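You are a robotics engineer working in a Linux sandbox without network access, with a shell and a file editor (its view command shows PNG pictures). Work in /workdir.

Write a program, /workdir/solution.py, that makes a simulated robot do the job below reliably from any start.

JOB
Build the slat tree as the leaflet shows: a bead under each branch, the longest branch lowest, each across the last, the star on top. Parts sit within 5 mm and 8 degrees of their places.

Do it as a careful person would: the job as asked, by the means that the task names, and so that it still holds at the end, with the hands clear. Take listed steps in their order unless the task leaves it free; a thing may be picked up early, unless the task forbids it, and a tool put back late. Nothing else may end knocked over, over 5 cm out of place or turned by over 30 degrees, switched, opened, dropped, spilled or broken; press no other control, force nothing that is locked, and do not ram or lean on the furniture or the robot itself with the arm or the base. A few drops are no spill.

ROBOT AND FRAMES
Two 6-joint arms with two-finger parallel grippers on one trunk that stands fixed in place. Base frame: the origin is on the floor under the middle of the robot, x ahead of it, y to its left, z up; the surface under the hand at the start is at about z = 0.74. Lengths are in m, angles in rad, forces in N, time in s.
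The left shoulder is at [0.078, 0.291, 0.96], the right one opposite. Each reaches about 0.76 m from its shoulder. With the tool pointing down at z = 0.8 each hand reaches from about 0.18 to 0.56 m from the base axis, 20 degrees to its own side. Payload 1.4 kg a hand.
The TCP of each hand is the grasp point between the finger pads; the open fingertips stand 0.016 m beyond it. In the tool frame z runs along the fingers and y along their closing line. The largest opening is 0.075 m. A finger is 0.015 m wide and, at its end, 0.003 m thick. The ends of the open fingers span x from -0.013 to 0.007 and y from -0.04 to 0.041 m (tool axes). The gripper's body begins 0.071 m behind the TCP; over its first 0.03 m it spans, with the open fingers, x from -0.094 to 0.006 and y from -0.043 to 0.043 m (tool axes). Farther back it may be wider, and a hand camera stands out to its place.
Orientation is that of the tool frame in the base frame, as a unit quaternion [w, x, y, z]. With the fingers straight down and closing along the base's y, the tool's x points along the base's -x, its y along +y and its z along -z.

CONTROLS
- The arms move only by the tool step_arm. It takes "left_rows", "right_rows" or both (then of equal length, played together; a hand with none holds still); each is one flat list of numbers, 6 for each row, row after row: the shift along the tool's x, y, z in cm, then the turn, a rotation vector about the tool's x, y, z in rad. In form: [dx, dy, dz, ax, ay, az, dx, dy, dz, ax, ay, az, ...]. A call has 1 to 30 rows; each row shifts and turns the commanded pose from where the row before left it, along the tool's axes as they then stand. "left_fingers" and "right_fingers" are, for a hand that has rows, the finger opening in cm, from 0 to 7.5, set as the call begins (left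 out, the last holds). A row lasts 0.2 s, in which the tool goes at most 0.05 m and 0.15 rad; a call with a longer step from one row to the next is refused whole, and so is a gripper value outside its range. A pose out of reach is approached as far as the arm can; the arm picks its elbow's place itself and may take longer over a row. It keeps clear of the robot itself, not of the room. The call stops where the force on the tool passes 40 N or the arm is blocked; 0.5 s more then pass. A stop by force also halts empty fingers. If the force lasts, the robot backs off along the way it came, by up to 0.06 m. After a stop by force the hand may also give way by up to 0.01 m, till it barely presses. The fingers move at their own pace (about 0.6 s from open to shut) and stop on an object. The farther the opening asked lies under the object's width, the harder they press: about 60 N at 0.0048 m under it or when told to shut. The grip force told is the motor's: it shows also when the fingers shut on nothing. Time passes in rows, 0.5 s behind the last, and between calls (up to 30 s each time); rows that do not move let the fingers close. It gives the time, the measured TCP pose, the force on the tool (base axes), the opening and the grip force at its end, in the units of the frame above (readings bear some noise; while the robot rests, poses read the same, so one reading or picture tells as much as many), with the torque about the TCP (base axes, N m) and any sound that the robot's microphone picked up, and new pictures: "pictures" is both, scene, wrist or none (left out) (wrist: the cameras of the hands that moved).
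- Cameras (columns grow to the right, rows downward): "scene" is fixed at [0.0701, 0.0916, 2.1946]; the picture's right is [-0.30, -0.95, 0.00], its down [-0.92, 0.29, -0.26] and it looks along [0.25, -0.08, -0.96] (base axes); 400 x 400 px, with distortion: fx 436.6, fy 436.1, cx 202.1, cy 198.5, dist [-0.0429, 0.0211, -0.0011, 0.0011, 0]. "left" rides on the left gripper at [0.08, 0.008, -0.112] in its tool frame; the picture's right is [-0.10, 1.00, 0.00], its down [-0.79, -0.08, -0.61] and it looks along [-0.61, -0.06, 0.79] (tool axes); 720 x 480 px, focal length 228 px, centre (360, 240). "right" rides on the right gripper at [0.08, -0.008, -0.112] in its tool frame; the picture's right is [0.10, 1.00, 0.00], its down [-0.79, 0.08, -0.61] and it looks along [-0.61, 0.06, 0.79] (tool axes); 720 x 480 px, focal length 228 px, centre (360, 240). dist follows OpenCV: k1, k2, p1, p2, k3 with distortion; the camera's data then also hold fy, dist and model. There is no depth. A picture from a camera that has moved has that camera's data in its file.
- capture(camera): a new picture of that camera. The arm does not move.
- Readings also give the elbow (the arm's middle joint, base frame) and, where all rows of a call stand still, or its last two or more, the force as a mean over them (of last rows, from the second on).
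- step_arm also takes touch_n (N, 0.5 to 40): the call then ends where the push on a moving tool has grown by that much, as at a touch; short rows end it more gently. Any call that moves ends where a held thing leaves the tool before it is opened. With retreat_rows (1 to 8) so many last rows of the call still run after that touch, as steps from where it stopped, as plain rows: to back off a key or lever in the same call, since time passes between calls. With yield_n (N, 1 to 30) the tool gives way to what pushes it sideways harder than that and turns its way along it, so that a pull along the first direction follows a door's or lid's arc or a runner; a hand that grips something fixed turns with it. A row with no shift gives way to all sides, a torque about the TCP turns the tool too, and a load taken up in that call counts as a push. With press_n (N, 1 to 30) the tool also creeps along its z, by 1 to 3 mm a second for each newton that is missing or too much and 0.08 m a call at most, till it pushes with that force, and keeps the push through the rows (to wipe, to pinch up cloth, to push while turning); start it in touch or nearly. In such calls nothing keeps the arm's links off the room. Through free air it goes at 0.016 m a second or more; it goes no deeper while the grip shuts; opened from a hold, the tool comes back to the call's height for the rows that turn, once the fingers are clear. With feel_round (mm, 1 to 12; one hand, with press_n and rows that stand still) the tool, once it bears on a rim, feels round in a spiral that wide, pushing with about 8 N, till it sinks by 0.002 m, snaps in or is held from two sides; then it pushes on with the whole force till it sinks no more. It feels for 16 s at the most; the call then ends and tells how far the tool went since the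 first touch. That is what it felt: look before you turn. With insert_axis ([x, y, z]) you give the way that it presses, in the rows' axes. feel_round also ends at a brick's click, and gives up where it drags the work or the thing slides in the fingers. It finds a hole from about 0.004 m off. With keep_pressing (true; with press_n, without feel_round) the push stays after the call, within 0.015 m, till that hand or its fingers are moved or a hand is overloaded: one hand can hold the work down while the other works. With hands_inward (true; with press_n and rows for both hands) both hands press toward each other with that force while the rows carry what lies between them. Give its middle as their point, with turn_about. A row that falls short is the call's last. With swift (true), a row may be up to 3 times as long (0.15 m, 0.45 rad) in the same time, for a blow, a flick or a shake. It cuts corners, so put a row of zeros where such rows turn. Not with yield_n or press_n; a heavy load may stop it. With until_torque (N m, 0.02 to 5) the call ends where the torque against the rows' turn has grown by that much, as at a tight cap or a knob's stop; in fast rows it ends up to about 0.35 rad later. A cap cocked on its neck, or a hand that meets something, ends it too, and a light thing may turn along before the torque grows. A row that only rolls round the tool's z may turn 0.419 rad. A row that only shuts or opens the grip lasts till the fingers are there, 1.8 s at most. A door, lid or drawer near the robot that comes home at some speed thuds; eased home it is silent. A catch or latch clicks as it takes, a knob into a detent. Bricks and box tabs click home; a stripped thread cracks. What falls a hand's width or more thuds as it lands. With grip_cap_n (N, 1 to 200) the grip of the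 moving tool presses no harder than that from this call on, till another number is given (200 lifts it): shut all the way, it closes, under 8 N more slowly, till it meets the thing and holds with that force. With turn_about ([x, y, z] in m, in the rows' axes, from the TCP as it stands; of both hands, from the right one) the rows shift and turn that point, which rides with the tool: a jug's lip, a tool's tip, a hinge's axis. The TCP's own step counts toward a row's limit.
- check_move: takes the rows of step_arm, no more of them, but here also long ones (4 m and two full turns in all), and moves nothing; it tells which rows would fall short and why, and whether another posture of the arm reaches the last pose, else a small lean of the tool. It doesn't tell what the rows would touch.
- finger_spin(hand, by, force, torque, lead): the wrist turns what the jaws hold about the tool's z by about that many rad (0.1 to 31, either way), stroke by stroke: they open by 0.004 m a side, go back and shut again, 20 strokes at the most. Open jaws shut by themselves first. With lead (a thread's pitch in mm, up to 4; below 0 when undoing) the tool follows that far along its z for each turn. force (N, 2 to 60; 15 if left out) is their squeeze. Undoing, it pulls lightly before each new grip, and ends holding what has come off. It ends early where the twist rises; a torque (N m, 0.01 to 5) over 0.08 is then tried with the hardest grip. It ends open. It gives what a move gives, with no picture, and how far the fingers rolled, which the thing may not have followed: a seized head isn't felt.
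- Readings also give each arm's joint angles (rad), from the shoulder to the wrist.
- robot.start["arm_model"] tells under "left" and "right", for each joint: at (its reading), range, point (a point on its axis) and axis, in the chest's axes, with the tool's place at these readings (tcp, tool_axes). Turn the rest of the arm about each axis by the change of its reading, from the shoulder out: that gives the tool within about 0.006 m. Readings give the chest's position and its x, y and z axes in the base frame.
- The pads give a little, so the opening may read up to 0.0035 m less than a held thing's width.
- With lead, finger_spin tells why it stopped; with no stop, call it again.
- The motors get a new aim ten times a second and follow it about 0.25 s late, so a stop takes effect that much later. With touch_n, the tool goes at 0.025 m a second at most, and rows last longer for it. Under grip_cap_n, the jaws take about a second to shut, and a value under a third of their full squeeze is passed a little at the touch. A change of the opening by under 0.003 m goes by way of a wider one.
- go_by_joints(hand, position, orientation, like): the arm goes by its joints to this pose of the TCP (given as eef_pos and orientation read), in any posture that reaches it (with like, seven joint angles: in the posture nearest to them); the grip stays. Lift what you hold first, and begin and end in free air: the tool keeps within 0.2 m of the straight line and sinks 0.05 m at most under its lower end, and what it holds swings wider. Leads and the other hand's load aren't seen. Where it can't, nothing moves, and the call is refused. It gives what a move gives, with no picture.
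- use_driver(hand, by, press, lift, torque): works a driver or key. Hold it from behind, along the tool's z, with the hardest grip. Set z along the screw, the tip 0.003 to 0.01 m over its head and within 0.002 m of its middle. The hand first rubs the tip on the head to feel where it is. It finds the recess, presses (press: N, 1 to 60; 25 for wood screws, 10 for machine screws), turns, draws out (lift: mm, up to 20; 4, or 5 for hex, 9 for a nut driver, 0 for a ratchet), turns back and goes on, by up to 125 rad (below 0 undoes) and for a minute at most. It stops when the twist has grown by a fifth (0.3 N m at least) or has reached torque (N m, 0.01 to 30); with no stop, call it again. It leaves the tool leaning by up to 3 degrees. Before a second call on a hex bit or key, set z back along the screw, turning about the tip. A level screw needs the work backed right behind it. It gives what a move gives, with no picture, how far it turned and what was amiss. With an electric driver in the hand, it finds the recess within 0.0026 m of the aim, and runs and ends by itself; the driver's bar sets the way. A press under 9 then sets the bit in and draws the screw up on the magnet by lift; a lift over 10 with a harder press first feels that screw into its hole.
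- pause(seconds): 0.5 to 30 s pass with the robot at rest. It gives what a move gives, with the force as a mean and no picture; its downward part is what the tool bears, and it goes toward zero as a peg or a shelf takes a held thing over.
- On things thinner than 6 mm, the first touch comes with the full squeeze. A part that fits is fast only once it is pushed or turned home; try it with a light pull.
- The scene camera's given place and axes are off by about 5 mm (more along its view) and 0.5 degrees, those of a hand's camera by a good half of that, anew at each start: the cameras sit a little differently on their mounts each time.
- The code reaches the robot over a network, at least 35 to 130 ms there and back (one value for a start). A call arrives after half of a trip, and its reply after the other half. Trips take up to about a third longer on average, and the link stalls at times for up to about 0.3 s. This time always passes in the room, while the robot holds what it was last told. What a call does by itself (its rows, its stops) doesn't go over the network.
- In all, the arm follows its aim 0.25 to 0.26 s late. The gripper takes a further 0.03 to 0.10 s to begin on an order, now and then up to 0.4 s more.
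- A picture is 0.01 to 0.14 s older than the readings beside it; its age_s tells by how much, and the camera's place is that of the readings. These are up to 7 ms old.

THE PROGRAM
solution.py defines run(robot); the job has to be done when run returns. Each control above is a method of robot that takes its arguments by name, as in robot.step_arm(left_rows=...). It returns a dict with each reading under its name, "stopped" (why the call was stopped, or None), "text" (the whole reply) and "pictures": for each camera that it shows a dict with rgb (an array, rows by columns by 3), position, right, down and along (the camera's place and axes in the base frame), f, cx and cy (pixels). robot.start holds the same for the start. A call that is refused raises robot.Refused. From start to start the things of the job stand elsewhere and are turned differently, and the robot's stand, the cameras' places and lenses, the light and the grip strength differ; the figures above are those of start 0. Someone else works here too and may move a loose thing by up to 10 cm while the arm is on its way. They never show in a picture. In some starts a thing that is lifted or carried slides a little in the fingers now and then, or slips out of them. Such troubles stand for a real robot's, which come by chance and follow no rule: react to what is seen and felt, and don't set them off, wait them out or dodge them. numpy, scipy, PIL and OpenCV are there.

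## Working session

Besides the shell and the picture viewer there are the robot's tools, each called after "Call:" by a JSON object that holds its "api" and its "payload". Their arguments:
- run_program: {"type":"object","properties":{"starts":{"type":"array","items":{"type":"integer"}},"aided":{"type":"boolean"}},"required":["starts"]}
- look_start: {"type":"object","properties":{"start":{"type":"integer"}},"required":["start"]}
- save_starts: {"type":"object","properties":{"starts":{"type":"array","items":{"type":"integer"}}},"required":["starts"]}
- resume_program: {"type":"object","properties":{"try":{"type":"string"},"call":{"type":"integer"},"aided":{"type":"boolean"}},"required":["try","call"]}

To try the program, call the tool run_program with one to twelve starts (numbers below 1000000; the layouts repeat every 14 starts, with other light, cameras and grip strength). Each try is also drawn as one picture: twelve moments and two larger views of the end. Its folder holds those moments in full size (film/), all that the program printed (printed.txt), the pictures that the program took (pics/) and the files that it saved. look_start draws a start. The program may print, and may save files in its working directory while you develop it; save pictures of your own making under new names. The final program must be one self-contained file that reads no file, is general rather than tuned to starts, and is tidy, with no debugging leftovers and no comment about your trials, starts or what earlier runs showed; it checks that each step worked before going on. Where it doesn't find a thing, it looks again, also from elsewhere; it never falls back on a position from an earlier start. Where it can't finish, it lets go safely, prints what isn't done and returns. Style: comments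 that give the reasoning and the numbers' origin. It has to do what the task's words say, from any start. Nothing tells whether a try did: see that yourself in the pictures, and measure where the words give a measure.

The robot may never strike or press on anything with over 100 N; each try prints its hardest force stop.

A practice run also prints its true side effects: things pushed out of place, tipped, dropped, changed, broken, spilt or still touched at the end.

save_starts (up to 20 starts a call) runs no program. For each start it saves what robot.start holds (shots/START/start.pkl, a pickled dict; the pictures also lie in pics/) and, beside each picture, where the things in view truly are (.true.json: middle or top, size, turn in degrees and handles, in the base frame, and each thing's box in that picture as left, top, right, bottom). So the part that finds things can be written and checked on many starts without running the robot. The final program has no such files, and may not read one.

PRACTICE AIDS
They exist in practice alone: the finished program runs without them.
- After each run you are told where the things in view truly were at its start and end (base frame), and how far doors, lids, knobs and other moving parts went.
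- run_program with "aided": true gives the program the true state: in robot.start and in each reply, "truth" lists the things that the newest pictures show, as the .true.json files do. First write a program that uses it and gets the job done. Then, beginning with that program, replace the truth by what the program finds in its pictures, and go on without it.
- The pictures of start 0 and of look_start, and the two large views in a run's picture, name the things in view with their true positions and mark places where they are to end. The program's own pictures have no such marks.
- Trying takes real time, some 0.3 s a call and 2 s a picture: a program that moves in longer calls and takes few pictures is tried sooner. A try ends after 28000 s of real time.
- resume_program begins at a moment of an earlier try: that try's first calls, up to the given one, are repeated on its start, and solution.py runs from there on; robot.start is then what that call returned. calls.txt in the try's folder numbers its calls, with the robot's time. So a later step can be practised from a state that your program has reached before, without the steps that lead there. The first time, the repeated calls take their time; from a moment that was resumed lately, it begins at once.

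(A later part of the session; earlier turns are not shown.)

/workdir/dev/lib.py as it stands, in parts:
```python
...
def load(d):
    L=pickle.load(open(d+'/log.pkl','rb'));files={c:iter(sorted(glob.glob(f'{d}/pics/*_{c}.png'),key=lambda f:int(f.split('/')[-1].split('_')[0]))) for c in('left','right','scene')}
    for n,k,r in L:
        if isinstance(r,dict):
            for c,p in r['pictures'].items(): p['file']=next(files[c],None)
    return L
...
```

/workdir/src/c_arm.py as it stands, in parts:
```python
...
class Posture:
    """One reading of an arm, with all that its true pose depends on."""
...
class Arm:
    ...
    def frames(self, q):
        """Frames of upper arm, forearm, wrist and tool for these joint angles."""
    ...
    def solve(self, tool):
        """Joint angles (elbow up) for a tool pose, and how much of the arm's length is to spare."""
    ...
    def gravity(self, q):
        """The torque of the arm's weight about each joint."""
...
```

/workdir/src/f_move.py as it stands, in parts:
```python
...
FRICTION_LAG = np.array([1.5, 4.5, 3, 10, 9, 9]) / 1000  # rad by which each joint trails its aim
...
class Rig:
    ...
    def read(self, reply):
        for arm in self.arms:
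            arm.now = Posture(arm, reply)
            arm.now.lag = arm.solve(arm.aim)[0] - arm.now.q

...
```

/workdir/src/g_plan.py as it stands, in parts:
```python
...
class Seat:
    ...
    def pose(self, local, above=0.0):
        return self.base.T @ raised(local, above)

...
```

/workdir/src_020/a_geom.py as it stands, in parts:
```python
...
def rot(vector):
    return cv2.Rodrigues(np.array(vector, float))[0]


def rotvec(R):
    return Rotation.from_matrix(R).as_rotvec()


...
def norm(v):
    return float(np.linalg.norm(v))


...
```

```bash
cd /workdir; for s in 14 16; do echo == $s; grep -B14 'MISHAP' runs/021_start$s/log.txt | grep -v settle | cut -c1-250; done
```

```text
== 14
[204 92s] tree stand 0.84/29 d[0.6 1.4 0.4] tilt 0.1/0 yaw 94.9/-175 z0.758 | trunk 0.92/260 d[-0.1  0.1  0. ] tilt 0.5/1 yaw 4.9/-85 z0.867 | branch 0.83/152 d[-0.3  1.1  1.1] tilt 0.7/1 yaw 95.1/95 z1.012
[204 92s] off 0.02 [-0.6   2.97  1.55] [0.34 0.06 0.19] [-1.7  0.6 -0.5]
[206 92s] tree stand 0.84/85 d[-0.1 -1.4  1.5] tilt 0.0/0 yaw 94.9/-175 z0.758 | trunk 0.93/252 d[-0.3 -1.1  0.1] tilt 0.4/1 yaw 4.8/-85 z0.867 | branch 0.85/155 d[-0.4 -1.   0.3] tilt 0.7/1 yaw 94.8/95 z0.996
[206 92s] off 0.007 [-0.51  1.95 -2.29] [ 0.39  0.23 -0.06] [10.7 -0.8  2.5]
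[208 92s] tree stand 0.83/64 d[ 0.2 -1.3  1.3] tilt 0.0/0 yaw 94.9/-175 z0.758 | trunk 0.93/257 d[-0.2 -1.5  0.3] tilt 0.4/1 yaw 4.8/-85 z0.867 | branch 0.87/154 d[ 0.3 -0.4  0.3] tilt 0.7/1 yaw 95.0/95 z1.001
[208 92s] off 0.007 [1.26 0.81 2.54] [ 0.18 -0.28  0.19] [5.3 0.5 2.1]
[210 92s] tree stand 0.87/73 d[ 0.1 -1.7  1.5] tilt 0.0/0 yaw 94.9/-175 z0.758 | trunk 0.94/252 d[-0.2 -1.7  0.7] tilt 0.4/1 yaw 4.9/-85 z0.867 | branch 0.87/158 d[-0.5 -0.6  0.8] tilt 0.5/1 yaw 94.9/95 z0.996
[210 92s] off 0.007 [-1.54 -1.32 -2.44] [ 0.24  0.17 -0.01] [12.9 -1.   3.7]
[212 92s] tree stand 0.80/57 d[ 1.2 -0.4  1. ] tilt 0.0/0 yaw 94.9/-175 z0.758 | trunk 0.93/256 d[ 0.8 -0.4  0. ] tilt 0.4/1 yaw 4.8/-85 z0.867 | branch 0.87/155 d[ 0.9 -0.   0.3] tilt 1.4/1 yaw 95.1/95 z1.0
[212 92s] off 0.007 [-0.1  -1.95  1.84] [ 0.05 -1.04  0.21] [ 6.6 -1.8  1.7]
[214 92s] tree stand 0.86/76 d[1.4 0.5 0.5] tilt 0.0/0 yaw 94.8/-175 z0.758 | trunk 0.93/256 d[ 1.3  0.4 -0.6] tilt 0.4/1 yaw 4.8/-85 z0.867 | branch 0.89/152 d[2.1 0.6 0.5] tilt 0.8/1 yaw 95.3/95 z0.999
[214 92s] off 0.007 [0.32 1.9  1.56] [ 0.38 -0.21  0.44] [-7.3  0.7 -2. ]
[216 92s] tree stand 0.76/42 d[-1.2 -2.7  1.6] tilt 0.1/0 yaw 94.9/-175 z0.758 | trunk 0.92/249 d[-0.6 -1.8  1.9] tilt 2.2/2 yaw 5.0/-85 z0.866 | branch 0.85/155 d[-0.7 -1.2  1.5] tilt 2.4/3 yaw 93.6/94 z0.99
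[216 92s] off -0.012 [ 0.04  4.24 11.18] [-4.31 -1.51 -1.37] [ 8.8 -1.1  6.5]
[217 92s] MISHAP the 158 mm branch did not go on
--
[269 96s] before branch 0.97/53 d[-1.  -0.1  0.1] tilt 0.0/0 yaw 94.0/-86 z0.75
[271 96s] width 0.0229 0.024
[273 96s] held branch 0.85/54 d[ 1.7 -1.7  1.7] tilt 1.6/1 yaw 94.1/-85 z0.779
[273 96s] in hand 1 [-0.58 -0.99 -1.32] [-0.67  0.26  0.68]
[273 97s] mount 136 mm branch 0.2633
[279 97s] tree stand 0.71/135 d[-1.1  0.5 -0.1] tilt 0.0/0 yaw 94.9/-175 z0.758 | trunk 0.91/191 d[-1.7 -0.  -0.5] tilt 0.4/0 yaw 5.1/-85 z0.867 | branch 0.86/118 d[-1.3 -0.1 -0.2] tilt 1.2/1 yaw 4.6/-175 z1.008
[279 97s] off 0.02 [ 0.51 -1.08 -3.15] [-1.22  0.02 -0.45] [-2.2 -2.8  0.5]
[281 97s] tree stand 0.69/155 d[ 2.  -1.5  0.7] tilt 0.0/0 yaw 94.9/-175 z0.758 | trunk 0.92/169 d[ 1.1 -2.9  0.2] tilt 0.5/0 yaw 4.9/-85 z0.867 | branch 0.87/119 d[ 1.3 -3.   1.2] tilt 0.1/0 yaw 5.1/-174 z0.992
[281 97s] off 0.007 [-3.64  0.83 -5.47] [-0.16  0.5   0.24] [6.1 8.  3.3]
[283 97s] tree stand 0.66/135 d[ 1.  -1.2 -0.1] tilt 0.0/0 yaw 94.9/-175 z0.758 | trunk 0.92/186 d[ 0.5 -2.4 -0.5] tilt 0.4/0 yaw 4.9/-85 z0.867 | branch 0.81/117 d[ 0.9 -2.6  0.4] tilt 0.5/1 yaw 4.8/-175 z1.001
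[283 97s] off 0.007 [ 0.31 -0.84  3.42] [ 0.29  0.11 -0.1 ] [-7.  -7.8 -4.2]
[285 98s] tree stand 0.67/133 d[ 1.3 -0.2  0. ] tilt 0.1/0 yaw 95.0/-175 z0.758 | trunk 0.92/181 d[ 1.4 -1.9  0.7] tilt 2.6/3 yaw 5.0/-85 z0.866 | branch 0.86/110 d[ 1.  -2.3 -0.1] tilt 2.9/3 yaw 4.4/-175 z0.991
[285 98s] off -0.012 [-0.85 -4.33 11.79] [ 2.16 -4.9  -0.64] [-1.5  0.1  0.6]
[286 98s] MISHAP the 136 mm branch did not go on
--
[532 116s] width 0.0226 0.024
[534 116s] held branch 0.94/33 d[-0.5  1.3  0.9] tilt 0.7/0 yaw -21.7/157 z0.782
[534 116s] in hand 1 [-0.04  0.54 -0.58] [-0.08  0.62 -0.03]
[534 116s] mount 48 mm branch 0.1998
[539 116s] tree stand 0.70/105 d[-0.4 -1.9 -0.4] tilt 0.0/0 yaw 94.7/-175 z0.758 | trunk 0.91/47 d[-1.2 -1.1 -1.3] tilt 0.8/1 yaw 4.5/-85 z0.867 | branch 0.79/56 d[-0.5 -1.1 -0.3] tilt 1.8/2 yaw 4.6/-176 z1.009
[539 116s] off 0.02 [-0.31  1.31 -1.48] [-0.56 -0.85  0.13] [-6.8  6.8 -4.1]
[541 117s] tree stand 0.72/105 d[-0.1 -1.9 -0.5] tilt 0.0/0 yaw 94.6/-175 z0.758 | trunk 0.93/34 d[-0.8 -0.6 -1.8] tilt 0.9/1 yaw 4.5/-85 z0.867 | branch 0.86/55 d[-0.1  0.2 -0.3] tilt 0.4/1 yaw 6.2/-176 z0.994
[541 117s] off 0.007 [-2.48  0.11 -3.02] [0.5  0.55 1.74] [0.3 0.4 2.1]
[543 117s] tree stand 0.68/106 d[ 1.6  0.3 -0.3] tilt 0.1/0 yaw 94.6/-175 z0.758 | trunk 0.89/32 d[ 0.7  2.  -1.3] tilt 0.9/1 yaw 4.6/-85 z0.867 | branch 0.84/56 d[ 1.8  1.8 -0. ] tilt 0.5/1 yaw 4.7/-177 z0.994
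[543 117s] off 0.007 [-1.95 -1.53 -3.16] [0.42 0.44 0.09] [ 7.1 -6.9  2.7]
[545 117s] tree stand 0.66/105 d[ 1.7  0.4 -0.3] tilt 0.1/0 yaw 94.6/-175 z0.758 | trunk 0.91/39 d[ 0.7  1.8 -1.2] tilt 0.9/1 yaw 4.6/-85 z0.867 | branch 0.85/56 d[1.  2.  0.6] tilt 0.1/1 yaw 4.0/-177 z0.995
[545 117s] off 0.007 [ 0.19  1.51 -1.68] [ 0.43  0.78 -0.57] [-1.9  1.4 -3.3]
[547 117s] tree stand 0.69/104 d[ 0.  -2.  -0.3] tilt 0.1/0 yaw 94.5/-175 z0.758 | trunk 0.89/32 d[-0.4 -0.2 -0.2] tilt 1.6/2 yaw 4.4/-85 z0.866 | branch 0.90/54 d[ 0.1 -0.4 -0.5] tilt 3.7/4 yaw 6.4/-176 z0.991
[547 117s] off -0.012 [ 2.04  3.5  12.28] [-1.15 -5.15  1.9 ] [ 2.7 -2.2  5. ]
[548 117s] MISHAP the 48 mm branch did not go on
== 16
[279 78s] width 0.023 0.024
[281 79s] held branch 0.88/56 d[ 1.4 -3.6  1. ] tilt 0.5/1 yaw 85.6/-95 z0.779
[281 79s] in hand 1 [ 0.09 -0.06 -1.67] [ 0.16 -0.03 -0.05]
[281 79s] mount 136 mm branch 0.2348
[286 79s] tree stand 0.74/104 d[-1.  -2.2 -0. ] tilt 0.0/0 yaw -179.5/-90 z0.758 | trunk 0.83/192 d[-1.  -2.5 -0.5] tilt 1.1/1 yaw 0.4/-90 z0.867 | branch 0.90/121 d[ 0.2 -2.3 -1.1] tilt 1.1/1 yaw -179.8/0 z1.013
[286 79s] off 0.02 [-0.83  2.82  0.97] [-0.11  0.42 -0.21] [-2.7  8.  -3.3]
[288 79s] tree stand 0.75/104 d[-1.5 -1.9 -0. ] tilt 0.0/0 yaw -179.6/-90 z0.758 | trunk 0.84/180 d[-1.3 -2.4 -0.4] tilt 1.1/1 yaw 0.4/-90 z0.867 | branch 0.87/121 d[ 0.5 -1.8 -0.2] tilt 0.6/1 yaw -179.9/0 z0.999
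[288 79s] off 0.007 [-0.31  1.29  0.79] [ 0.45  0.49 -0.31] [-0.6  1.1  2.9]
[290 79s] tree stand 0.75/106 d[-0.5 -2.1  0.3] tilt 0.1/0 yaw -179.5/-90 z0.758 | trunk 0.83/177 d[-0.4 -1.6 -0.4] tilt 1.1/1 yaw 0.5/-90 z0.867 | branch 0.87/120 d[ 1.8 -0.9 -0.4] tilt 0.8/0 yaw -179.9/0 z0.996
[290 79s] off 0.007 [ 0.46  1.54 -2.49] [ 0.2   0.69 -0.35] [ 3.6 -6.7  3.2]
[292 80s] tree stand 0.73/104 d[-1.3 -1.9 -0.1] tilt 0.0/0 yaw -179.6/-90 z0.758 | trunk 0.83/183 d[-1.1 -2.2 -0.5] tilt 1.1/1 yaw 0.4/-90 z0.867 | branch 0.86/121 d[ 0.4 -2.  -0.5] tilt 1.7/2 yaw -179.3/0 z1.001
[292 80s] off 0.007 [ 0.69 -1.14  2.46] [-0.58  0.05  0.23] [ 2.3 -3.6 -0.8]
[294 80s] tree stand 0.75/103 d[ 0.2 -1.9  0.1] tilt 0.0/0 yaw -179.6/-90 z0.758 | trunk 0.82/174 d[-0.9 -1.1  0.8] tilt 1.1/1 yaw 0.4/-90 z0.866 | branch 0.89/117 d[ 2.3 -1.4 -0.8] tilt 3.2/3 yaw -178.6/1 z0.991
[294 80s] off -0.012 [-0.6   1.92 10.84] [-1.52 -3.65  0.99] [-1.3  2.6  0.3]
[295 80s] MISHAP the 136 mm branch did not go on
--
[609 110s] width 0.0228 0.024
[611 110s] held branch 0.84/70 d[3.3 1.1 0.2] tilt 0.7/0 yaw -20.7/158 z0.782
[611 110s] in hand 1 [-1.56  0.59  1.18] [-0.54  0.34 -1.01]
[611 110s] mount 48 mm branch 0.1343
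[616 111s] tree stand 0.00/0 d[-0.1  1.8 -0.3] tilt 0.0/0 yaw -179.3/-90 z0.758 | trunk 0.93/56 d[-0.7  1.3 -1.4] tilt 0.5/1 yaw 0.7/-90 z0.867 | branch 0.79/106 d[ 0.4  1.  -1. ] tilt 0.4/1 yaw 1.1/179 z1.01
[616 111s] off 0.02 [-2.43 -3.58 -1.07] [ 0.33 -0.26  0.34] [-4.2 -5.2 -4.1]
[618 111s] tree stand 0.94/12 d[ 1.   1.2 -0.3] tilt 0.0/0 yaw -179.3/-90 z0.758 | trunk 0.88/45 d[-0.9  0.6 -1.8] tilt 0.6/1 yaw 0.8/-90 z0.867 | branch 0.78/105 d[-0.1  0.9 -0.9] tilt 1.0/1 yaw 0.5/180 z0.997
[618 111s] off 0.007 [-2.12 -2.19 -0.53] [ 0.19 -0.96 -0.29] [ 1.  -0.8  2.5]
[620 111s] tree stand 0.96/9 d[ 2.7  0.2 -0.3] tilt 0.0/0 yaw -179.4/-90 z0.758 | trunk 0.89/44 d[ 0.8 -0.8 -1.9] tilt 0.5/1 yaw 0.5/-90 z0.867 | branch 0.78/106 d[ 1.4 -0.9 -0.8] tilt 0.6/1 yaw 0.8/-180 z0.997
[620 111s] off 0.007 [-2.4   0.9  -0.45] [1.09 0.16 0.29] [-1.7 -1.6 -0.6]
[622 112s] tree stand 0.96/7 d[ 1.6  0.3 -0.4] tilt 0.0/0 yaw -179.4/-90 z0.758 | trunk 0.89/47 d[ 0.1 -0.5 -1.9] tilt 0.5/1 yaw 0.6/-90 z0.867 | branch 0.78/105 d[ 0.4 -0.5 -1.1] tilt 0.3/1 yaw 1.0/180 z0.997
[622 112s] off 0.007 [ 0.37 -1.09 -0.72] [0.56 0.28 0.36] [-5.2 -3.4 -3.5]
[624 112s] tree stand 0.00/0 d[ 4.9  4.1 -0.6] tilt 0.1/0 yaw -178.5/-90 z0.758 | trunk 0.23/39 d[ 0.3  1.1 -1.2] tilt 2.9/4 yaw 2.4/-90 z0.866 | branch 0.82/103 d[-0.   0.6 -1. ] tilt 4.6/5 yaw -0.2/179 z0.99
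[624 112s] off -0.012 [ 2.    0.28 11.89] [ 1.44 -7.39 -2.54] [ 0.3  1.1 12. ]
[625 112s] MISHAP the 48 mm branch did not go on
```

```bash
cd /workdir; grep -B6 -A8 'held thing left' runs/021_start23/log.txt | grep -v settle | cut -c1-230; cat dev/k12.py; cat dev/s2.py
```

```text
[105 59s] width 0.023 0.024
[107 59s] MISHAP the left hand stopped in row 9 (left hand): the held thing left the tool; the commanded pose is now the measured one
[108 59s] MISHAP the 180 mm branch has slipped out
[111 59s] sighted 180 mm branch 0.7537 True [279.62 -37.15 746.05] 85.6202 [0. 0. 1.]
[111 59s] search 
[111 59s] take 180 mm branch left 47.0 0.8913
[114 59s] before branch 0.92/100 d[ 0.7 -0.6  0.1] tilt 0.0/0 yaw 85.8/86 z0.746
[116 59s] width 0.0233 0.024
[118 59s] held branch 0.88/77 d[0.9 0.2 0.7] tilt 1.1/1 yaw 85.7/86 z0.778
--
[171 63s] before branch 0.90/80 d[-0.3  3.   0.3] tilt 0.0/0 yaw 87.8/-92 z0.75
[176 63s] width 0.0228 0.024
[178 63s] MISHAP the right hand stopped in row 9 (right hand): the held thing left the tool; the commanded pose is now the measured one
[179 63s] MISHAP the 158 mm branch has slipped out
[185 64s] sighted 158 mm branch 0.9349 True [318.52 324.03 749.88] 87.6867 [0. 0. 1.]
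[185 64s] search 
[185 65s] take 158 mm branch right 52.0 1.1698
[190 65s] before branch 0.85/80 d[-0.5  3.1  0.4] tilt 0.0/0 yaw 88.1/-92 z0.75
[192 65s] width 0.0228 0.024
[194 65s] held branch 0.90/64 d[3.6 0.4 1.8] tilt 0.6/1 yaw 87.4/-91 z0.776
import pickle,sys
L=pickle.load(open(f'/workdir/runs/{sys.argv[1]}/log.pkl','rb'));prev={}
for i in range(int(sys.argv[2])-1,int(sys.argv[3])+1):
    r=L[i][2];cur={(t['name'][-6:],tuple(t['centre']),t['yaw'],t['tilt']) for t in r.get('truth',[])}
    if prev:print(i,sorted(cur-prev),r['left_moment'],r['right_moment'])
    prev=cur
import re,glob,sys,numpy as np
np.set_printoptions(precision=2,suppress=True,linewidth=190)
for d in sorted(glob.glob(f'../runs/{sys.argv[1]}_*')):
    S=[];G=[];prev=''
    for l in open(d+'/log.txt'):
        m=re.search(r'\] off (\S+) \[(.*?)\]',l)
        if m:
            if m[1]=='0.02':S.append([])
            if float(m[1])>0:S[-1].append(np.array(m[2].split(),float))
        m=re.search(r'\] settle \[(.*?)\]',l)
        if m:
            if 'settle' not in prev:G.append([])
            G[-1].append(np.array(m[1].split(),float))
        prev=l
    if len(S)<2:continue
    r=lambda X:np.sqrt(np.mean(np.square(X),0))
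    P=np.array([np.r_[s[0][:2],s[1][:2]] for s in S if len(s)>1]);Q=np.array([np.r_[a[:2],b[:2]] for s in S for a,b in zip(s[1:],s[2:])]).reshape(-1,4)
    print(d[8:],len(S),'tries',np.mean([len(s)-1 for s in S]).round(1),'arr',r([s[0] for s in S]),'1st',r([s[1] for s in S if len(s)>1]),'last',r([s[-1] for s in S]),'reg',((P[:,:2]*P[:,2:]).sum()/(P[:,:2]**2).sum()).round(2),((Q[:,:2]*Q[:,2:]).sum()/(Q[:,:2]**2).sum()).round(2),'| settle',np.mean([len(g) for g in G]).round(1),r([g[0] for g in G]),r([g[-1] for g in G]))
```

```bash
cd /workdir/dev; python3 k8.py ../runs/021_start23 105 108 | cut -c1-330; python3 k12.py 021_start23 105 109;  python3 k8.py ../runs/021_start23 176 179 | cut -c1-330; python3 k12.py 021_start23 176 180; python3 s2.py 021; python3 s2.py 020; grep 'in hand' ../runs/021_start23/log.txt; cat k8.py
```

```text
105 step_arm left 4 t 258.6 aim [ 0.28  -0.003  0.76 ] err [-1.638  0.711 -1.668] q [ 0.741  0.527  2.362 -0.321  0.939 -0.695] lag [ 0.001 -0.005 -0.    -0.001  0.006 -0.   ] F [ 2.1 -1.5 -0.2] w 0.023 None None
106 step_arm left 9 t 261.2 aim [0.28  0.015 0.792] err [ 2.245 -1.174 -1.783] q [ 0.692  0.388  2.381 -0.173  0.912 -0.744] lag [-0.002 -0.01   0.005  0.01  -0.009 -0.01 ] F [0.3 0.  0.4] w 0.0 stopped in row 9 (left hand): the held thing left the tool; the commanded pose is now the measured one None
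107 go_by_joints left 0 t 261.9 aim [0.282 0.014 0.79 ] err [-0.3  0.1 -0.1] q [ 0.692  0.387  2.382 -0.174  0.912 -0.743] lag [-0.     0.    -0.001  0.001 -0.    -0.   ] F [-0.6  0.2  0.9] w 0.0 None None
108 step_arm left 1 t 262.7 aim [0.282 0.014 0.79 ] err [-0.3  0.1 -0.1] q [ 0.692  0.387  2.382 -0.174  0.912 -0.743] lag [-0.     0.    -0.001  0.001 -0.    -0.   ] F [-1.1  1.2 -1. ] w 0.0 None None
105 [('branch', (0.277, -0.039, 0.746), 84.0, 1)] [0.03, 0.01, 0.02] [0.04, 0.01, -0.09]
106 [('branch', (0.28, -0.037, 0.746), 86.0, 0)] [0.01, 0.0, -0.03] [-0.01, 0.02, 0.0]
107 [] [-0.03, 0.0, -0.06] [0.0, 0.01, -0.02]
108 [] [0.02, -0.01, -0.04] [0.0, -0.02, 0.0]
109 [] [-0.07, -0.03, -0.06] [0.02, -0.02, -0.04]
176 step_arm right 4 t 390.7 aim [0.31  0.318 0.779] err [3.82  2.352 1.123] q [ 1.114  1.246  0.932  0.031  1.23  -0.244] lag [ 0.004 -0.014  0.028 -0.007 -0.    -0.009] F [ 4.4  5.8 -0.1] w 0.0228 None None
177 step_arm right 9 t 393.4 aim [0.312 0.299 0.813] err [ 1.743 -2.985 -7.754] q [ 1.095  1.095  1.125  0.004  1.217 -0.249] lag [ 0.004 -0.015  0.01  -0.015 -0.008 -0.017] F [0.5 0.1 0.4] w 0.0002 stopped in row 9 (right hand): the held thing left the tool; the commanded pose is now the measured one None
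178 go_by_joints right 0 t 394.2 aim [0.314 0.296 0.805] err [-0.3 -0.1 -0.4] q [ 1.095  1.095  1.126  0.003  1.218 -0.247] lag [-0.001  0.    -0.001  0.001 -0.001 -0.001] F [ 3.6  4.8 -0.1] w 0.0002 None None
179 step_arm right 1 t 394.9 aim [0.314 0.296 0.805] err [-0.3 -0.1 -0.4] q [ 1.095  1.095  1.126  0.003  1.218 -0.247] lag [-0.001  0.    -0.001  0.001 -0.001 -0.001] F [ 1.5  5.3 -0.6] w 0.0002 None None
176 [] [0.06, -0.06, 0.07] [0.08, 0.11, -0.02]
177 [('branch', (0.318, 0.324, 0.75), -92.0, 0)] [0.01, -0.03, 0.01] [-0.05, 0.04, -0.01]
178 [] [0.03, 0.01, -0.01] [-0.05, 0.01, 0.0]
179 [] [0.0, -0.03, 0.07] [-0.03, 0.01, -0.02]
180 [] [0.0, 0.01, 0.0] [0.14, 0.01, -0.04]
021_start14 19 tries 2.6 arr [3.77 3.01 2.24] 1st [1.64 1.27 3.53] last [0.73 0.87 2.  ] reg 0.07 -0.11 | settle 2.4 [1.84 1.87 1.1 ] [0.67 0.9  0.65]
021_start16 18 tries 2.9 arr [2.79 3.04 1.92] 1st [1.72 2.14 1.86] last [0.55 0.7  1.78] reg 0.4 0.21 | settle 2.1 [1.27 2.1  1.25] [0.81 0.66 0.73]
021_start17 16 tries 2.2 arr [1.95 2.66 1.5 ] 1st [1.34 1.54 1.54] last [0.69 0.47 1.  ] reg 0.31 0.17 | settle 1.9 [1.36 1.32 0.99] [0.66 0.77 0.76]
021_start23 16 tries 2.2 arr [3.15 2.61 2.05] 1st [1.94 1.73 2.2 ] last [0.58 0.67 2.13] reg 0.28 0.15 | settle 2.3 [2.55 1.92 1.18] [0.71 0.76 0.74]
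021_start26 17 tries 3.1 arr [2.41 2.64 1.48] 1st [1.25 1.86 2.07] last [0.79 0.84 1.78] reg 0.09 -0.16 | settle 1.6 [1.26 1.06 0.91] [0.75 0.84 0.77]
021_start27 17 tries 2.2 arr [2.18 3.3  1.4 ] 1st [1.47 1.62 1.73] last [0.84 0.59 1.44] reg 0.29 -0.03 | settle 2.3 [0.94 1.58 1.42] [0.57 0.66 0.62]
020_start16 6 tries 2.7 arr [3.48 3.15 1.47] 1st [1.56 1.31 2.65] last [0.69 0.81 0.91] reg 0.22 0.19 | settle 1.7 [1.21 1.24 0.94] [0.63 0.77 0.52]
020_start19 17 tries 2.6 arr [3.26 2.73 1.65] 1st [1.65 1.6  1.65] last [0.86 0.64 1.45] reg 0.05 0.08 | settle 1.8 [1.1  0.98 1.44] [0.75 0.73 0.67]
020_start20 16 tries 3.0 arr [2.26 2.14 1.37] 1st [1.46 1.74 1.38] last [0.78 1.08 1.39] reg 0.2 -0.19 | settle 2.3 [2.12 0.9  0.85] [0.93 0.69 0.71]
020_start22 17 tries 3.1 arr [1.55 4.28 1.67] 1st [1.   1.83 1.61] last [1.11 0.82 1.83] reg 0.33 -0.04 | settle 2.0 [1.16 1.51 1.27] [0.54 0.7  0.79]
[34 23s] in hand 1 [-0.03  0.31  0.11] [ 0.04  1.19 -0.14]
[59 45s] in hand 1 [-2.33  0.52  2.27] [ 0.24 -1.72 -0.17]
[62 53s] in hand 1 [ 1.38  0.42 -1.62] [ 0.56  0.9  -0.38]
[74 57s] in hand 1 [-1.36  0.34  1.76] [-0.27 -0.66  0.43]
[118 59s] in hand 1 [-1.45 -0.64 -0.07] [-0.32 -0.28  0.94]
[149 62s] in hand 1 [ 0.71 -0.89 -2.75] [-2.57  0.42  2.8 ]
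[194 65s] in hand 1 [-1.21 -2.15 -1.06] [ 0.8  -0.38  0.25]
[225 72s] in hand 1 [ 0.02 -2.48 -0.5 ] [ 0.22  1.98 -0.21]
[250 74s] in hand 1 [-0.85 -0.49 -0.38] [ 1.16 -0.08 -0.59]
[270 76s] in hand 1 [-0.82 -0.18  1.35] [-0.34  0.06  0.46]
[295 78s] in hand 1 [-0.89  0.56  0.44] [-0.12  0.35  0.13]
[322 80s] in hand 1 [-0.01 -0.59  0.81] [-1.87  0.59 -0.53]
[325 80s] in hand 10 [-7.53 -0.16 14.45] [ -1.3  -22.8   -0.91]
[338 81s] in hand 1 [-0.29 -0.16 -2.02] [ 0.4   0.25 -0.33]
[370 87s] in hand 1 [ 0.87  1.8  -2.47] [-0.59 -2.87  0.64]
[395 89s] in hand 1 [-0.75  2.27 -0.29] [-0.77  0.12 -1.33]
[424 91s] in hand 1 [-1.77 -1.52  1.07] [ 0.5   0.15 -0.54]
[458 93s] in hand 1 [-0.51  1.24 -1.73] [0.74 1.45 1.08]
[484 95s] in hand 1 [-0.72 -0.28  0.36] [-0.88  0.51 -0.47]
[487 96s] in hand 1 [ 0.08 -0.13 -0.02] [1.09 0.15 0.57]
[505 97s] in hand 1 [-1.77  0.33  1.45] [-0.48 -1.48  0.51]
[530 99s] in hand 1 [-0.22  0.05 -0.7 ] [0.93 0.81 1.05]
[545 100s] in hand 1 [-0.66  0.31  0.84] [ 0.12 -0.56 -1.17]
from lib import *
L=pickle.load(open(sys.argv[1]+'/log.pkl','rb'))
st=L[0][2];arms={n:Arm(n,st) for n in('left','right')}
a0,a1=int(sys.argv[2]),int(sys.argv[3])
for i,(n,k,r) in enumerate(L):
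    if n=='go_by_joints':
        w,x,y,z=k['orientation'];arms[k['hand']].aim=pose(Rotation.from_quat([x,y,z,w]).as_matrix(),k['position'])
    for a in arms.values():
        rows=np.reshape(k.get(a.name+'_rows',[]),(-1,6))
        for row in rows:
            a.aim=a.aim@pose(rot(row[3:]),row[:3]/100)
            if a0<=i<=a1 and len(sys.argv)>4:print('    ',a.aim[:3,3],a.solve(a.aim)[0],round(a.solve(a.aim)[1],3),round(a.elbow_room(a.solve(a.aim)[0]),3))
        if a0<=i<=a1 and isinstance(r,dict) and (len(rows) or k.get('hand')==a.name):
            p=Posture(a,r);print(i,n,a.name,len(rows),'t',r['t'],'aim',a.aim[:3,3],'err',(p.read-a.aim)[:3,3]*1e3,'q',p.q,'lag',(a.solve(a.aim)[0]-p.q),'F',p.force,'w',p.opening,r['stopped'],r.get('heard'))
```

```bash
cd /workdir/dev; cat > fr1.py <<'E'
from lib import *
import glob
D=[]
for d in sorted(glob.glob('../runs/02[01]_*')):
    L=pickle.load(open(d+'/log.pkl','rb'));st=L[0][2];arms={n:Arm(n,st) for n in('left','right')};prev={n:arms[n].now.q for n in arms};plag={n:np.zeros(6) for n in arms}
    for i,(n,k,r) in enumerate(L):
        if n=='go_by_joints':
            w,x,y,z=k['orientation'];arms[k['hand']].aim=pose(Rotation.from_quat([x,y,z,w]).as_matrix(),k['position'])
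        if not isinstance(r,dict) or 'left_eef_pos' not in r:continue
        for a in arms.values():
            rows=np.reshape(k.get(a.name+'_rows',[]),(-1,6));Q=[a.solve(a.aim)[0]]
            for row in rows:a.aim=a.aim@pose(rot(row[3:]),row[:3]/100);Q.append(a.solve(a.aim)[0])
            p=Posture(a,r)
            if len(rows):D.append(dict(run=d[8:],i=i,arm=a.name,Q=np.array(Q),q=p.q,q0=prev[a.name],lag=Q[-1]-p.q,plag=plag[a.name],g=a.gravity(p.q),F=p.force,z=p.read[2,3],w=p.opening,stop=r['stopped'],T=p.read,aim=a.aim))
            prev[a.name]=p.q;plag[a.name]=a.solve(a.aim)[0]-p.q
pickle.dump(D,open('fr.pkl','wb'));print(len(D))
E
python3 fr1.py; cat > fr2.py <<'E'
import pickle,numpy as np
np.set_printoptions(precision=1,suppress=True,linewidth=190)
D=pickle.load(open('fr.pkl','rb'))
mad=lambda x:1.48*np.median(abs(x-np.median(x)))
for run in sorted({d['run'] for d in D}):
  for arm in('left','right'):
    E=[d for d in D if d['run']==run and d['arm']==arm and d['z']>.8 and not d['stop']]
    out=[]
    for j in range(6):
        dq=np.array([d['q'][j]-d['q0'][j] for d in E]);lag=np.array([d['lag'][j] for d in E])*1e3
        p,m=lag[dq>.02],lag[dq<-.02]
        out.append([(np.median(p)-np.median(m))/2,(np.median(p)+np.median(m))/2,(mad(p)+mad(m))/2])
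    out=np.array(out).T;print(run[4:],arm[0],len(E),'fr',out[0],'off',out[1],'sd',out[2])
E
python3 fr2.py
```

```text
6511
start16 l 146 fr [1.7 3.4 1.7 9.9 7.2 9.1] off [ 2.  -2.1  3.4 -2.8 -0.7  1.5] sd [2.8 4.7 6.1 6.4 4.7 4.4]
start16 r 160 fr [-0.5  3.   3.2 10.   8.5 10.4] off [-1.6  2.5 -5.9  2.9 -2.8 -1.9] sd [2.9 4.1 5.4 5.8 3.8 3.4]
start19 l 286 fr [ 1.2  4.   1.6 11.3 11.  11.4] off [-0.4 -5.4  7.8 -5.3 -1.5  0.1] sd [2.7 5.  7.  6.8 4.4 2.8]
start19 r 224 fr [ 1.4  4.6  1.8 11.6  9.6  8.4] off [-0.   0.8  4.3 -5.1  4.5  2.6] sd [2.6 6.2 7.3 6.8 5.1 3.6]
start20 l 252 fr [ 0.9  3.3  2.1 10.1 10.3 11.2] off [ 1.   2.4 -4.1  1.  -0.9 -3.4] sd [2.  4.2 7.1 6.2 3.9 3.6]
start20 r 268 fr [ 0.6  4.4  2.8 12.2  8.1  8.5] off [-0.   3.1 -2.7  0.2  0.1 -0.2] sd [2.6 4.1 4.6 6.8 3.5 3.1]
start22 l 237 fr [ 1.2  3.8  2.9 11.2  8.4 11.1] off [ 0.3 -3.4  7.2 -6.2  1.  -0.2] sd [1.8 3.5 5.  5.5 3.6 2.4]
start22 r 296 fr [ 0.8  4.6  0.5 10.6  9.8  9.5] off [ 1.9 -2.1  2.7 -5.4 -1.7  0.2] sd [1.4 3.4 5.5 6.2 3.5 3.2]
start14 l 305 fr [ 1.   3.8  3.  11.3 10.   9.4] off [-0.3  1.3 -1.9 -1.7 -2.9  0.2] sd [2.9 4.9 8.2 7.9 3.9 3.2]
start14 r 267 fr [ 1.4  3.9  5.7 11.7 10.1 11.5] off [-0.2  0.9 -9.1  3.2 -0.3 -2.8] sd [2.4 4.7 9.3 8.2 4.3 3.4]
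start16 l 264 fr [ 0.6  4.9  1.3 11.   9.2  9.7] off [ 3.3  1.2  1.5 -7.5  0.5  2.6] sd [4.2 4.2 6.6 8.8 4.3 4.5]
start16 r 367 fr [-0.1  3.9  4.1 10.3  8.5 11.9] off [  1.6   3.9 -11.    5.9   0.2   1.9] sd [3.8 5.3 8.4 6.9 4.4 4.3]
start17 l 253 fr [ 0.7  4.5  0.7  8.6 10.4  9.1] off [ 3.2 -3.1  3.9 -2.7  0.6  3.8] sd [4.3 3.3 5.6 5.8 3.8 4.3]
start17 r 249 fr [ 0.5  4.8  2.8 11.6 10.2 10.8] off [ 1.7 -0.6  2.8 -3.2  0.7  2. ] sd [2.2 2.5 4.4 5.2 2.9 3.1]
start23 l 242 fr [ 1.9  4.   2.7 11.4 11.7 11.2] off [ 1.5 -3.4  5.2 -2.2 -3.5  0.4] sd [3.3 5.8 7.6 5.1 4.6 4.5]
start23 r 265 fr [ 1.5  5.3  1.8 12.3  9.7 11.1] off [-1.2 -1.9  1.5 -0.3  0.2  0.6] sd [2.  3.4 5.8 4.8 3.7 2.5]
start26 l 283 fr [ 1.1  4.6  2.6 11.   8.9 10.9] off [-0.2 -2.1  4.5 -2.2 -0.3  1.2] sd [3.  4.7 7.1 5.6 3.7 2.9]
start26 r 275 fr [ 0.6  4.3  1.5 12.7  8.6 11.1] off [-1.2 -1.8  3.1 -1.5 -1.8 -0.3] sd [2.  4.  6.4 7.4 3.4 3.3]
start27 l 259 fr [ 1.3  4.   3.  12.   9.8 11.5] off [-2.5 -2.1  4.8 -3.9 -2.5 -2.4] sd [2.4 5.  8.1 6.2 4.  3.9]
start27 r 229 fr [ 0.9  4.4  1.5 13.2 10.6 10.2] off [ 4.  -3.5  5.9 -5.6  2.4  0.7] sd [2.8 5.7 7.5 6.  4.6 3.5]
```

```bash
cd /workdir/dev; cat > fr3.py <<'E'
import pickle,numpy as np
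np.set_printoptions(precision=2,suppress=True,linewidth=190)
D=pickle.load(open('fr.pkl','rb'))
FL=np.array([1.5, 4.5, 3, 10, 9, 9])
mad=lambda x:1.48*np.median(abs(x-np.median(x)))
M={}
for d in D:
    if abs(d['Q'][-1]-d['Q'][0]).max()>1e-6:M.setdefault((d['run'],d['arm']),[]).append(d)
    elif (d['run'],d['arm']) in M:M[d['run'],d['arm']][-1]['rest']=d
P=[(a,b) for E in M.values() for a,b in zip(E,E[1:]) if b['i']-a['i']<=2 and 'rest' in a and 'rest' in b and np.linalg.norm((b['aim']-a['aim'])[:3,3])<.017 and b['z']>.85]
print(len(P))
for j in range(6):
    da=np.array([(b['Q'][-1]-b['Q'][0])[j] for a,b in P])*1e3
    dq=np.array([(b['rest']['q']-a['rest']['q'])[j] for a,b in P])*1e3
    pd=np.array([(a['rest']['q']-a['q0'])[j] for a,b in P])*1e3
    s=np.sign(da);print('joint',j)
    for name,m in(('same',pd*s>2),('rev ',pd*s<-2)):
        print('  ',name,' | '.join(f"{lo}-{hi}: n{k.sum()} {np.median(((da-dq)*s)[k]):.1f}+-{mad(((da-dq)*s)[k]):.1f}" for lo,hi in((0,2),(2,5),(5,10),(10,20),(20,35),(35,200)) for k in [m&(abs(da)>lo)&(abs(da)<=hi)] if k.sum()>3))
# creep between the move's end and the look
print('creep',np.array([mad(np.array([(b['rest']['q']-b['q'])[j] for a,b in P])*1e3) for j in range(6)]))
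E
python3 fr3.py
```

```text
458
joint 0
   same 0-2: n30 -0.1+-0.9 | 2-5: n71 0.0+-2.2 | 5-10: n89 -0.0+-1.7 | 10-20: n48 -0.0+-2.0
   rev  0-2: n27 0.8+-1.3 | 2-5: n51 1.5+-1.2 | 5-10: n49 1.3+-1.5 | 10-20: n29 2.7+-2.3
joint 1
   same 0-2: n19 -0.6+-3.5 | 2-5: n20 0.4+-3.4 | 5-10: n38 0.4+-3.5 | 10-20: n34 1.2+-4.4 | 20-35: n20 0.6+-5.1 | 35-200: n10 -0.9+-2.1
   rev  0-2: n18 1.8+-2.4 | 2-5: n22 2.6+-1.5 | 5-10: n42 6.4+-2.0 | 10-20: n75 8.0+-2.9 | 20-35: n68 9.7+-4.1 | 35-200: n26 10.9+-6.8
joint 2
   same 0-2: n13 -1.9+-3.8 | 2-5: n15 1.7+-8.0 | 5-10: n19 -3.1+-5.7 | 10-20: n29 -0.4+-7.0 | 20-35: n16 -1.2+-10.0 | 35-200: n51 2.9+-7.4
   rev  0-2: n9 1.9+-4.9 | 2-5: n14 1.3+-4.0 | 5-10: n27 3.6+-6.1 | 10-20: n62 3.5+-4.3 | 20-35: n45 3.5+-4.0 | 35-200: n133 6.0+-7.7
joint 3
   same 0-2: n10 -3.6+-2.6 | 2-5: n15 0.8+-3.4 | 5-10: n17 0.3+-7.3 | 10-20: n27 -3.1+-9.7 | 20-35: n19 4.1+-9.5 | 35-200: n72 0.3+-7.6
   rev  0-2: n16 2.5+-6.1 | 2-5: n9 5.0+-2.1 | 5-10: n31 7.3+-3.4 | 10-20: n22 12.1+-3.6 | 20-35: n38 19.5+-4.2 | 35-200: n140 21.8+-8.5
joint 4
   same 0-2: n22 -1.9+-3.4 | 2-5: n27 0.4+-5.4 | 5-10: n37 1.1+-6.4 | 10-20: n44 1.0+-3.7 | 20-35: n22 0.8+-4.9
   rev  0-2: n26 2.7+-1.7 | 2-5: n21 5.1+-2.1 | 5-10: n25 6.0+-2.6 | 10-20: n46 12.6+-3.9 | 20-35: n56 16.9+-4.0 | 35-200: n45 17.2+-3.9
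joint 5
   same 0-2: n24 -1.1+-1.3 | 2-5: n38 -2.0+-3.2 | 5-10: n41 -0.5+-3.0 | 10-20: n34 -0.2+-4.8 | 20-35: n10 -0.5+-4.5
   rev  0-2: n13 1.7+-2.7 | 2-5: n16 3.2+-1.5 | 5-10: n35 7.8+-2.5 | 10-20: n47 14.0+-3.6 | 20-35: n62 17.1+-3.8 | 35-200: n38 19.6+-4.6
creep [0.42 1.   1.89 2.3  1.19 0.97]
```

```bash
cd /workdir/dev; cat > fr4.py <<'E'
from lib import *
np.set_printoptions(precision=2,suppress=True,linewidth=190)
D=pickle.load(open('fr.pkl','rb'))
st=pickle.load(open('../shots/16/start.pkl','rb'));arms={n:Arm(n,st) for n in('left','right')}
mad=lambda x:1.48*np.median(abs(x-np.median(x,0)),0)
M={}
for d in D:
    k=d['run'],d['arm'];E=M.setdefault(k,[]);a=arms[d['arm']]
    # play-operator model of friction
    m=E[-1]['m'] if E else d['q0']
    for q in d['Q']:m=np.clip(m,q-FRICTION_LAG,q+FRICTION_LAG)
    d['m']=m;A,B=a.frames(m)[-1],a.frames(d['q'])[-1]
    d['r']=np.r_[(B-A)[:3,3],rotvec(B[:3,:3]@A[:3,:3].T)]*1e3;d['rq']=(d['q']-m)*1e3
    d['len']=sum(norm((a.frames(x)[-1]-a.frames(y)[-1])[:3,3]) for x,y in zip(d['Q'],d['Q'][1:]))
    E.append(d)
pickle.dump(M,open('fr2.pkl','wb'))
P=[(a,b) for E in M.values() for a,b in zip(E,E[1:]) if a['z']>.79 and b['z']>.79]
for lo,hi in((-1,0),(0,.002),(.002,.004),(.004,.008),(.008,.016),(.016,.04),(.04,.1),(.1,.3),(.3,2)):
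  for n0,n1 in((1,1),(2,2),(3,4),(5,8),(9,16),(17,30)):
    X=np.array([b['r']-a['r'] for a,b in P if lo<b['len']<=hi and n0<=len(b['Q'])-1<=n1])
    if len(X)>15:print(lo,hi,'rows',n0,n1,'n',len(X),mad(X))
for lag in(1,2,3,5,10,20,50):
    X=np.array([b['r']-a['r'] for E in M.values() for F in [[e for e in E if e['len']>0 and e['z']>.79]] for a,b in zip(F,F[lag:])]);print('lag',lag,mad(X))
E=M['021_start14','left']
for e in E:
    if 200<e['i']<230 or 274<e['i']<290:print(e['i'],len(e['Q'])-1,round(e['len']*1e3,1),e['r'],e['rq'])
E
python3 fr4.py
```

```text
-1 0 rows 1 1 n 2438 [0.15 0.15 0.15 0.25 0.14 0.43]
-1 0 rows 3 4 n 500 [0.59 0.59 0.74 2.04 2.87 2.52]
0 0.002 rows 2 2 n 31 [1.09 0.61 1.3  3.02 2.99 3.21]
0.002 0.004 rows 2 2 n 76 [0.65 0.87 1.1  3.41 3.43 3.03]
0.002 0.004 rows 3 4 n 23 [0.63 0.73 0.91 4.32 3.55 3.51]
0.004 0.008 rows 2 2 n 79 [0.99 0.76 1.35 3.44 4.19 2.67]
0.004 0.008 rows 3 4 n 65 [1.05 0.87 1.3  5.24 5.76 3.54]
0.008 0.016 rows 5 8 n 130 [0.72 1.05 1.38 3.5  3.96 3.33]
0.016 0.04 rows 5 8 n 252 [0.77 0.8  1.29 3.22 3.86 3.13]
0.016 0.04 rows 9 16 n 248 [0.95 0.98 1.24 3.09 4.66 3.45]
0.04 0.1 rows 5 8 n 120 [0.86 0.86 1.13 4.14 4.27 3.51]
0.04 0.1 rows 9 16 n 244 [1.13 1.07 1.2  4.44 4.7  4.08]
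0.04 0.1 rows 17 30 n 39 [1.27 0.61 0.74 3.96 3.08 5.74]
0.1 0.3 rows 5 8 n 93 [1.29 0.92 0.99 4.71 5.4  3.84]
0.1 0.3 rows 9 16 n 486 [1.32 1.01 1.37 4.54 4.83 3.88]
0.1 0.3 rows 17 30 n 148 [1.25 0.98 1.13 4.48 5.12 4.44]
0.3 2 rows 9 16 n 157 [1.62 1.12 1.88 5.82 7.1  4.35]
0.3 2 rows 17 30 n 192 [1.48 1.06 1.64 5.82 5.75 4.12]
lag 1 [1.09 0.98 1.32 4.24 5.08 3.91]
lag 2 [1.25 1.04 1.44 4.68 5.7  4.12]
lag 3 [1.29 1.1  1.53 4.91 5.81 4.23]
lag 5 [1.32 1.13 1.68 5.25 5.9  4.28]
lag 10 [1.34 1.18 1.67 5.01 5.88 4.26]
lag 20 [1.35 1.27 1.63 5.08 5.73 4.51]
lag 50 [1.6  1.53 1.77 5.16 5.98 4.74]
202 26 598.7 [-1.96  0.66  1.89 -0.45 -2.99  2.62] [ 1.12 -4.11 -3.16  4.23  3.75  0.09]
203 17 343.9 [-0.73  0.87  1.21  5.8  -1.68  4.15] [ 0.76 -6.62  4.19  0.42  7.58  2.67]
204 1 0.0 [-0.83  0.77  1.21  5.8  -1.68  4.15] [ 1.02 -7.21  5.23 -0.3   7.7   3.03]
205 5 13.4 [-0.63  2.33 -1.61 10.25 10.31  5.55] [-1.9   4.52 -7.7  15.69  7.85  0.35]
206 1 0.0 [-0.33  2.33 -1.61  8.99  9.04  6.13] [-2.27  3.47 -5.05 11.89  7.18  1.18]
207 2 1.8 [ 0.57  2.24 -0.4   7.56 -0.85  2.56] [-2.54  1.79 -5.29  8.56  6.7  -5.03]
208 1 0.0 [ 0.27  1.84 -0.2   7.56 -0.85  2.56] [-1.54  0.55 -3.88  7.39  7.15 -3.7 ]
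209 2 1.9 [-0.43  0.53 -1.53  5.72  2.33  3.  ] [ 0.83 -2.01  6.67 -2.24  6.02  1.92]
210 1 0.0 [-0.63  0.63 -1.63  5.85 -1.47  1.75] [ 0.98 -6.37 14.79 -7.88  6.61 -0.38]
211 2 3.3 [-0.    1.13 -1.48  4.71 -1.65  4.25] [ -0.48  -6.5   15.19 -10.17   6.15   1.64]
212 1 0.0 [-0.    1.13 -1.48  4.71 -1.65  4.25] [ -0.48  -6.5   15.19 -10.17   6.15   1.64]
213 3 4.9 [-0.06  1.81  0.9   5.1  -4.09  2.78] [-1.71 -5.61  3.95  0.97  5.89 -2.47]
214 1 0.0 [-0.06  1.81  0.8   5.1  -4.09  2.78] [-1.71 -5.74  4.59  0.47  5.89 -2.47]
215 11 20.2 [  0.86  -4.97   9.88 -35.89 -22.47 -15.95] [  0.23  -9.34  -3.21 -17.09 -32.45  -2.3 ]
216 1 0.0 [  0.86  -5.07   9.88 -37.13 -23.75 -15.36] [  0.25 -11.82   1.93 -22.43 -32.94  -0.81]
217 14 32.6 [ 1.18  0.79  0.77  0.89 -1.85 -0.87] [ -2.    10.5  -22.65  13.97  -0.01  -4.61]
218 1 0.0 [0.88 0.89 0.67 2.04 0.67 1.11] [ -1.74  10.16 -22.34  14.82   1.29  -1.92]
220 2 2.0 [ 3.5   1.37  1.44  6.1  -5.3   7.06] [ -2.19  23.7  -51.65  23.37   8.78   1.86]
221 1 0.0 [-1.6   2.67 -4.86 12.43 22.08  4.97] [ -2.4   12.15 -10.82  23.25   5.83   0.29]
222 6 15.1 [ 0.06  1.84 -1.25 10.1   3.79  1.97] [ -1.14   5.99 -11.01  14.71   8.23  -4.39]
223 1 0.0 [ 0.56  1.74 -1.35  4.48  1.72  1.26] [-2.66  3.82 -3.89  6.25  2.89 -4.4 ]
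224 3 3.0 [-0.22  1.35 -2.11  3.44  0.89 -0.04] [-1.75 -2.11  9.97 -2.71  1.98 -4.46]
225 1 0.0 [ 0.08  1.25 -2.01  3.46 -1.63  1.23] [-1.41 -4.55 14.32 -8.35  3.32 -2.72]
226 2 5.6 [ 0.62  0.81 -0.63  3.03 -0.02 -2.6 ] [ -1.4    7.4  -12.27  11.21   0.91  -7.36]
227 1 0.0 [-0.58  0.91 -0.93  2.91  3.77 -1.34] [-1.13  2.36 -2.69  8.14  0.52 -4.51]
228 10 19.4 [-0.16  0.85 -0.81  1.91  6.59  5.09] [-1.2   0.9   0.27  1.7   1.66  5.32]
229 1 0.0 [-0.16  0.85 -0.81  1.91  6.59  5.09] [-1.2   0.9   0.27  1.7   1.66  5.32]
275 4 0.0 [ 1.03 -0.11 -0.35  2.51 -1.09 -1.35] [ 1.01  3.83 -3.2  -0.3   2.05 -2.02]
279 1 0.0 [ 0.83 -0.21 -0.65  2.51 -1.09 -1.35] [ 1.38  2.93 -1.03 -1.8   2.24 -1.63]
281 1 0.0 [ 0.83 -0.21 -0.65  3.46  0.48 -1.73] [ 1.69  4.53 -3.58  1.16  2.9  -2.22]
283 1 0.0 [ 0.83 -0.21 -0.65  3.46  0.48 -1.73] [ 1.69  4.53 -3.58  1.16  2.9  -2.22]
285 1 0.0 [ 0.83 -0.31 -0.65  2.51 -1.09 -1.35] [ 1.69  2.92 -0.99 -2.02  2.4  -1.3 ]
288 2 8.5 [1.09 1.35 0.52 4.42 0.84 3.98] [-1.78  4.05 -8.18  5.54  4.86 -0.41]
```

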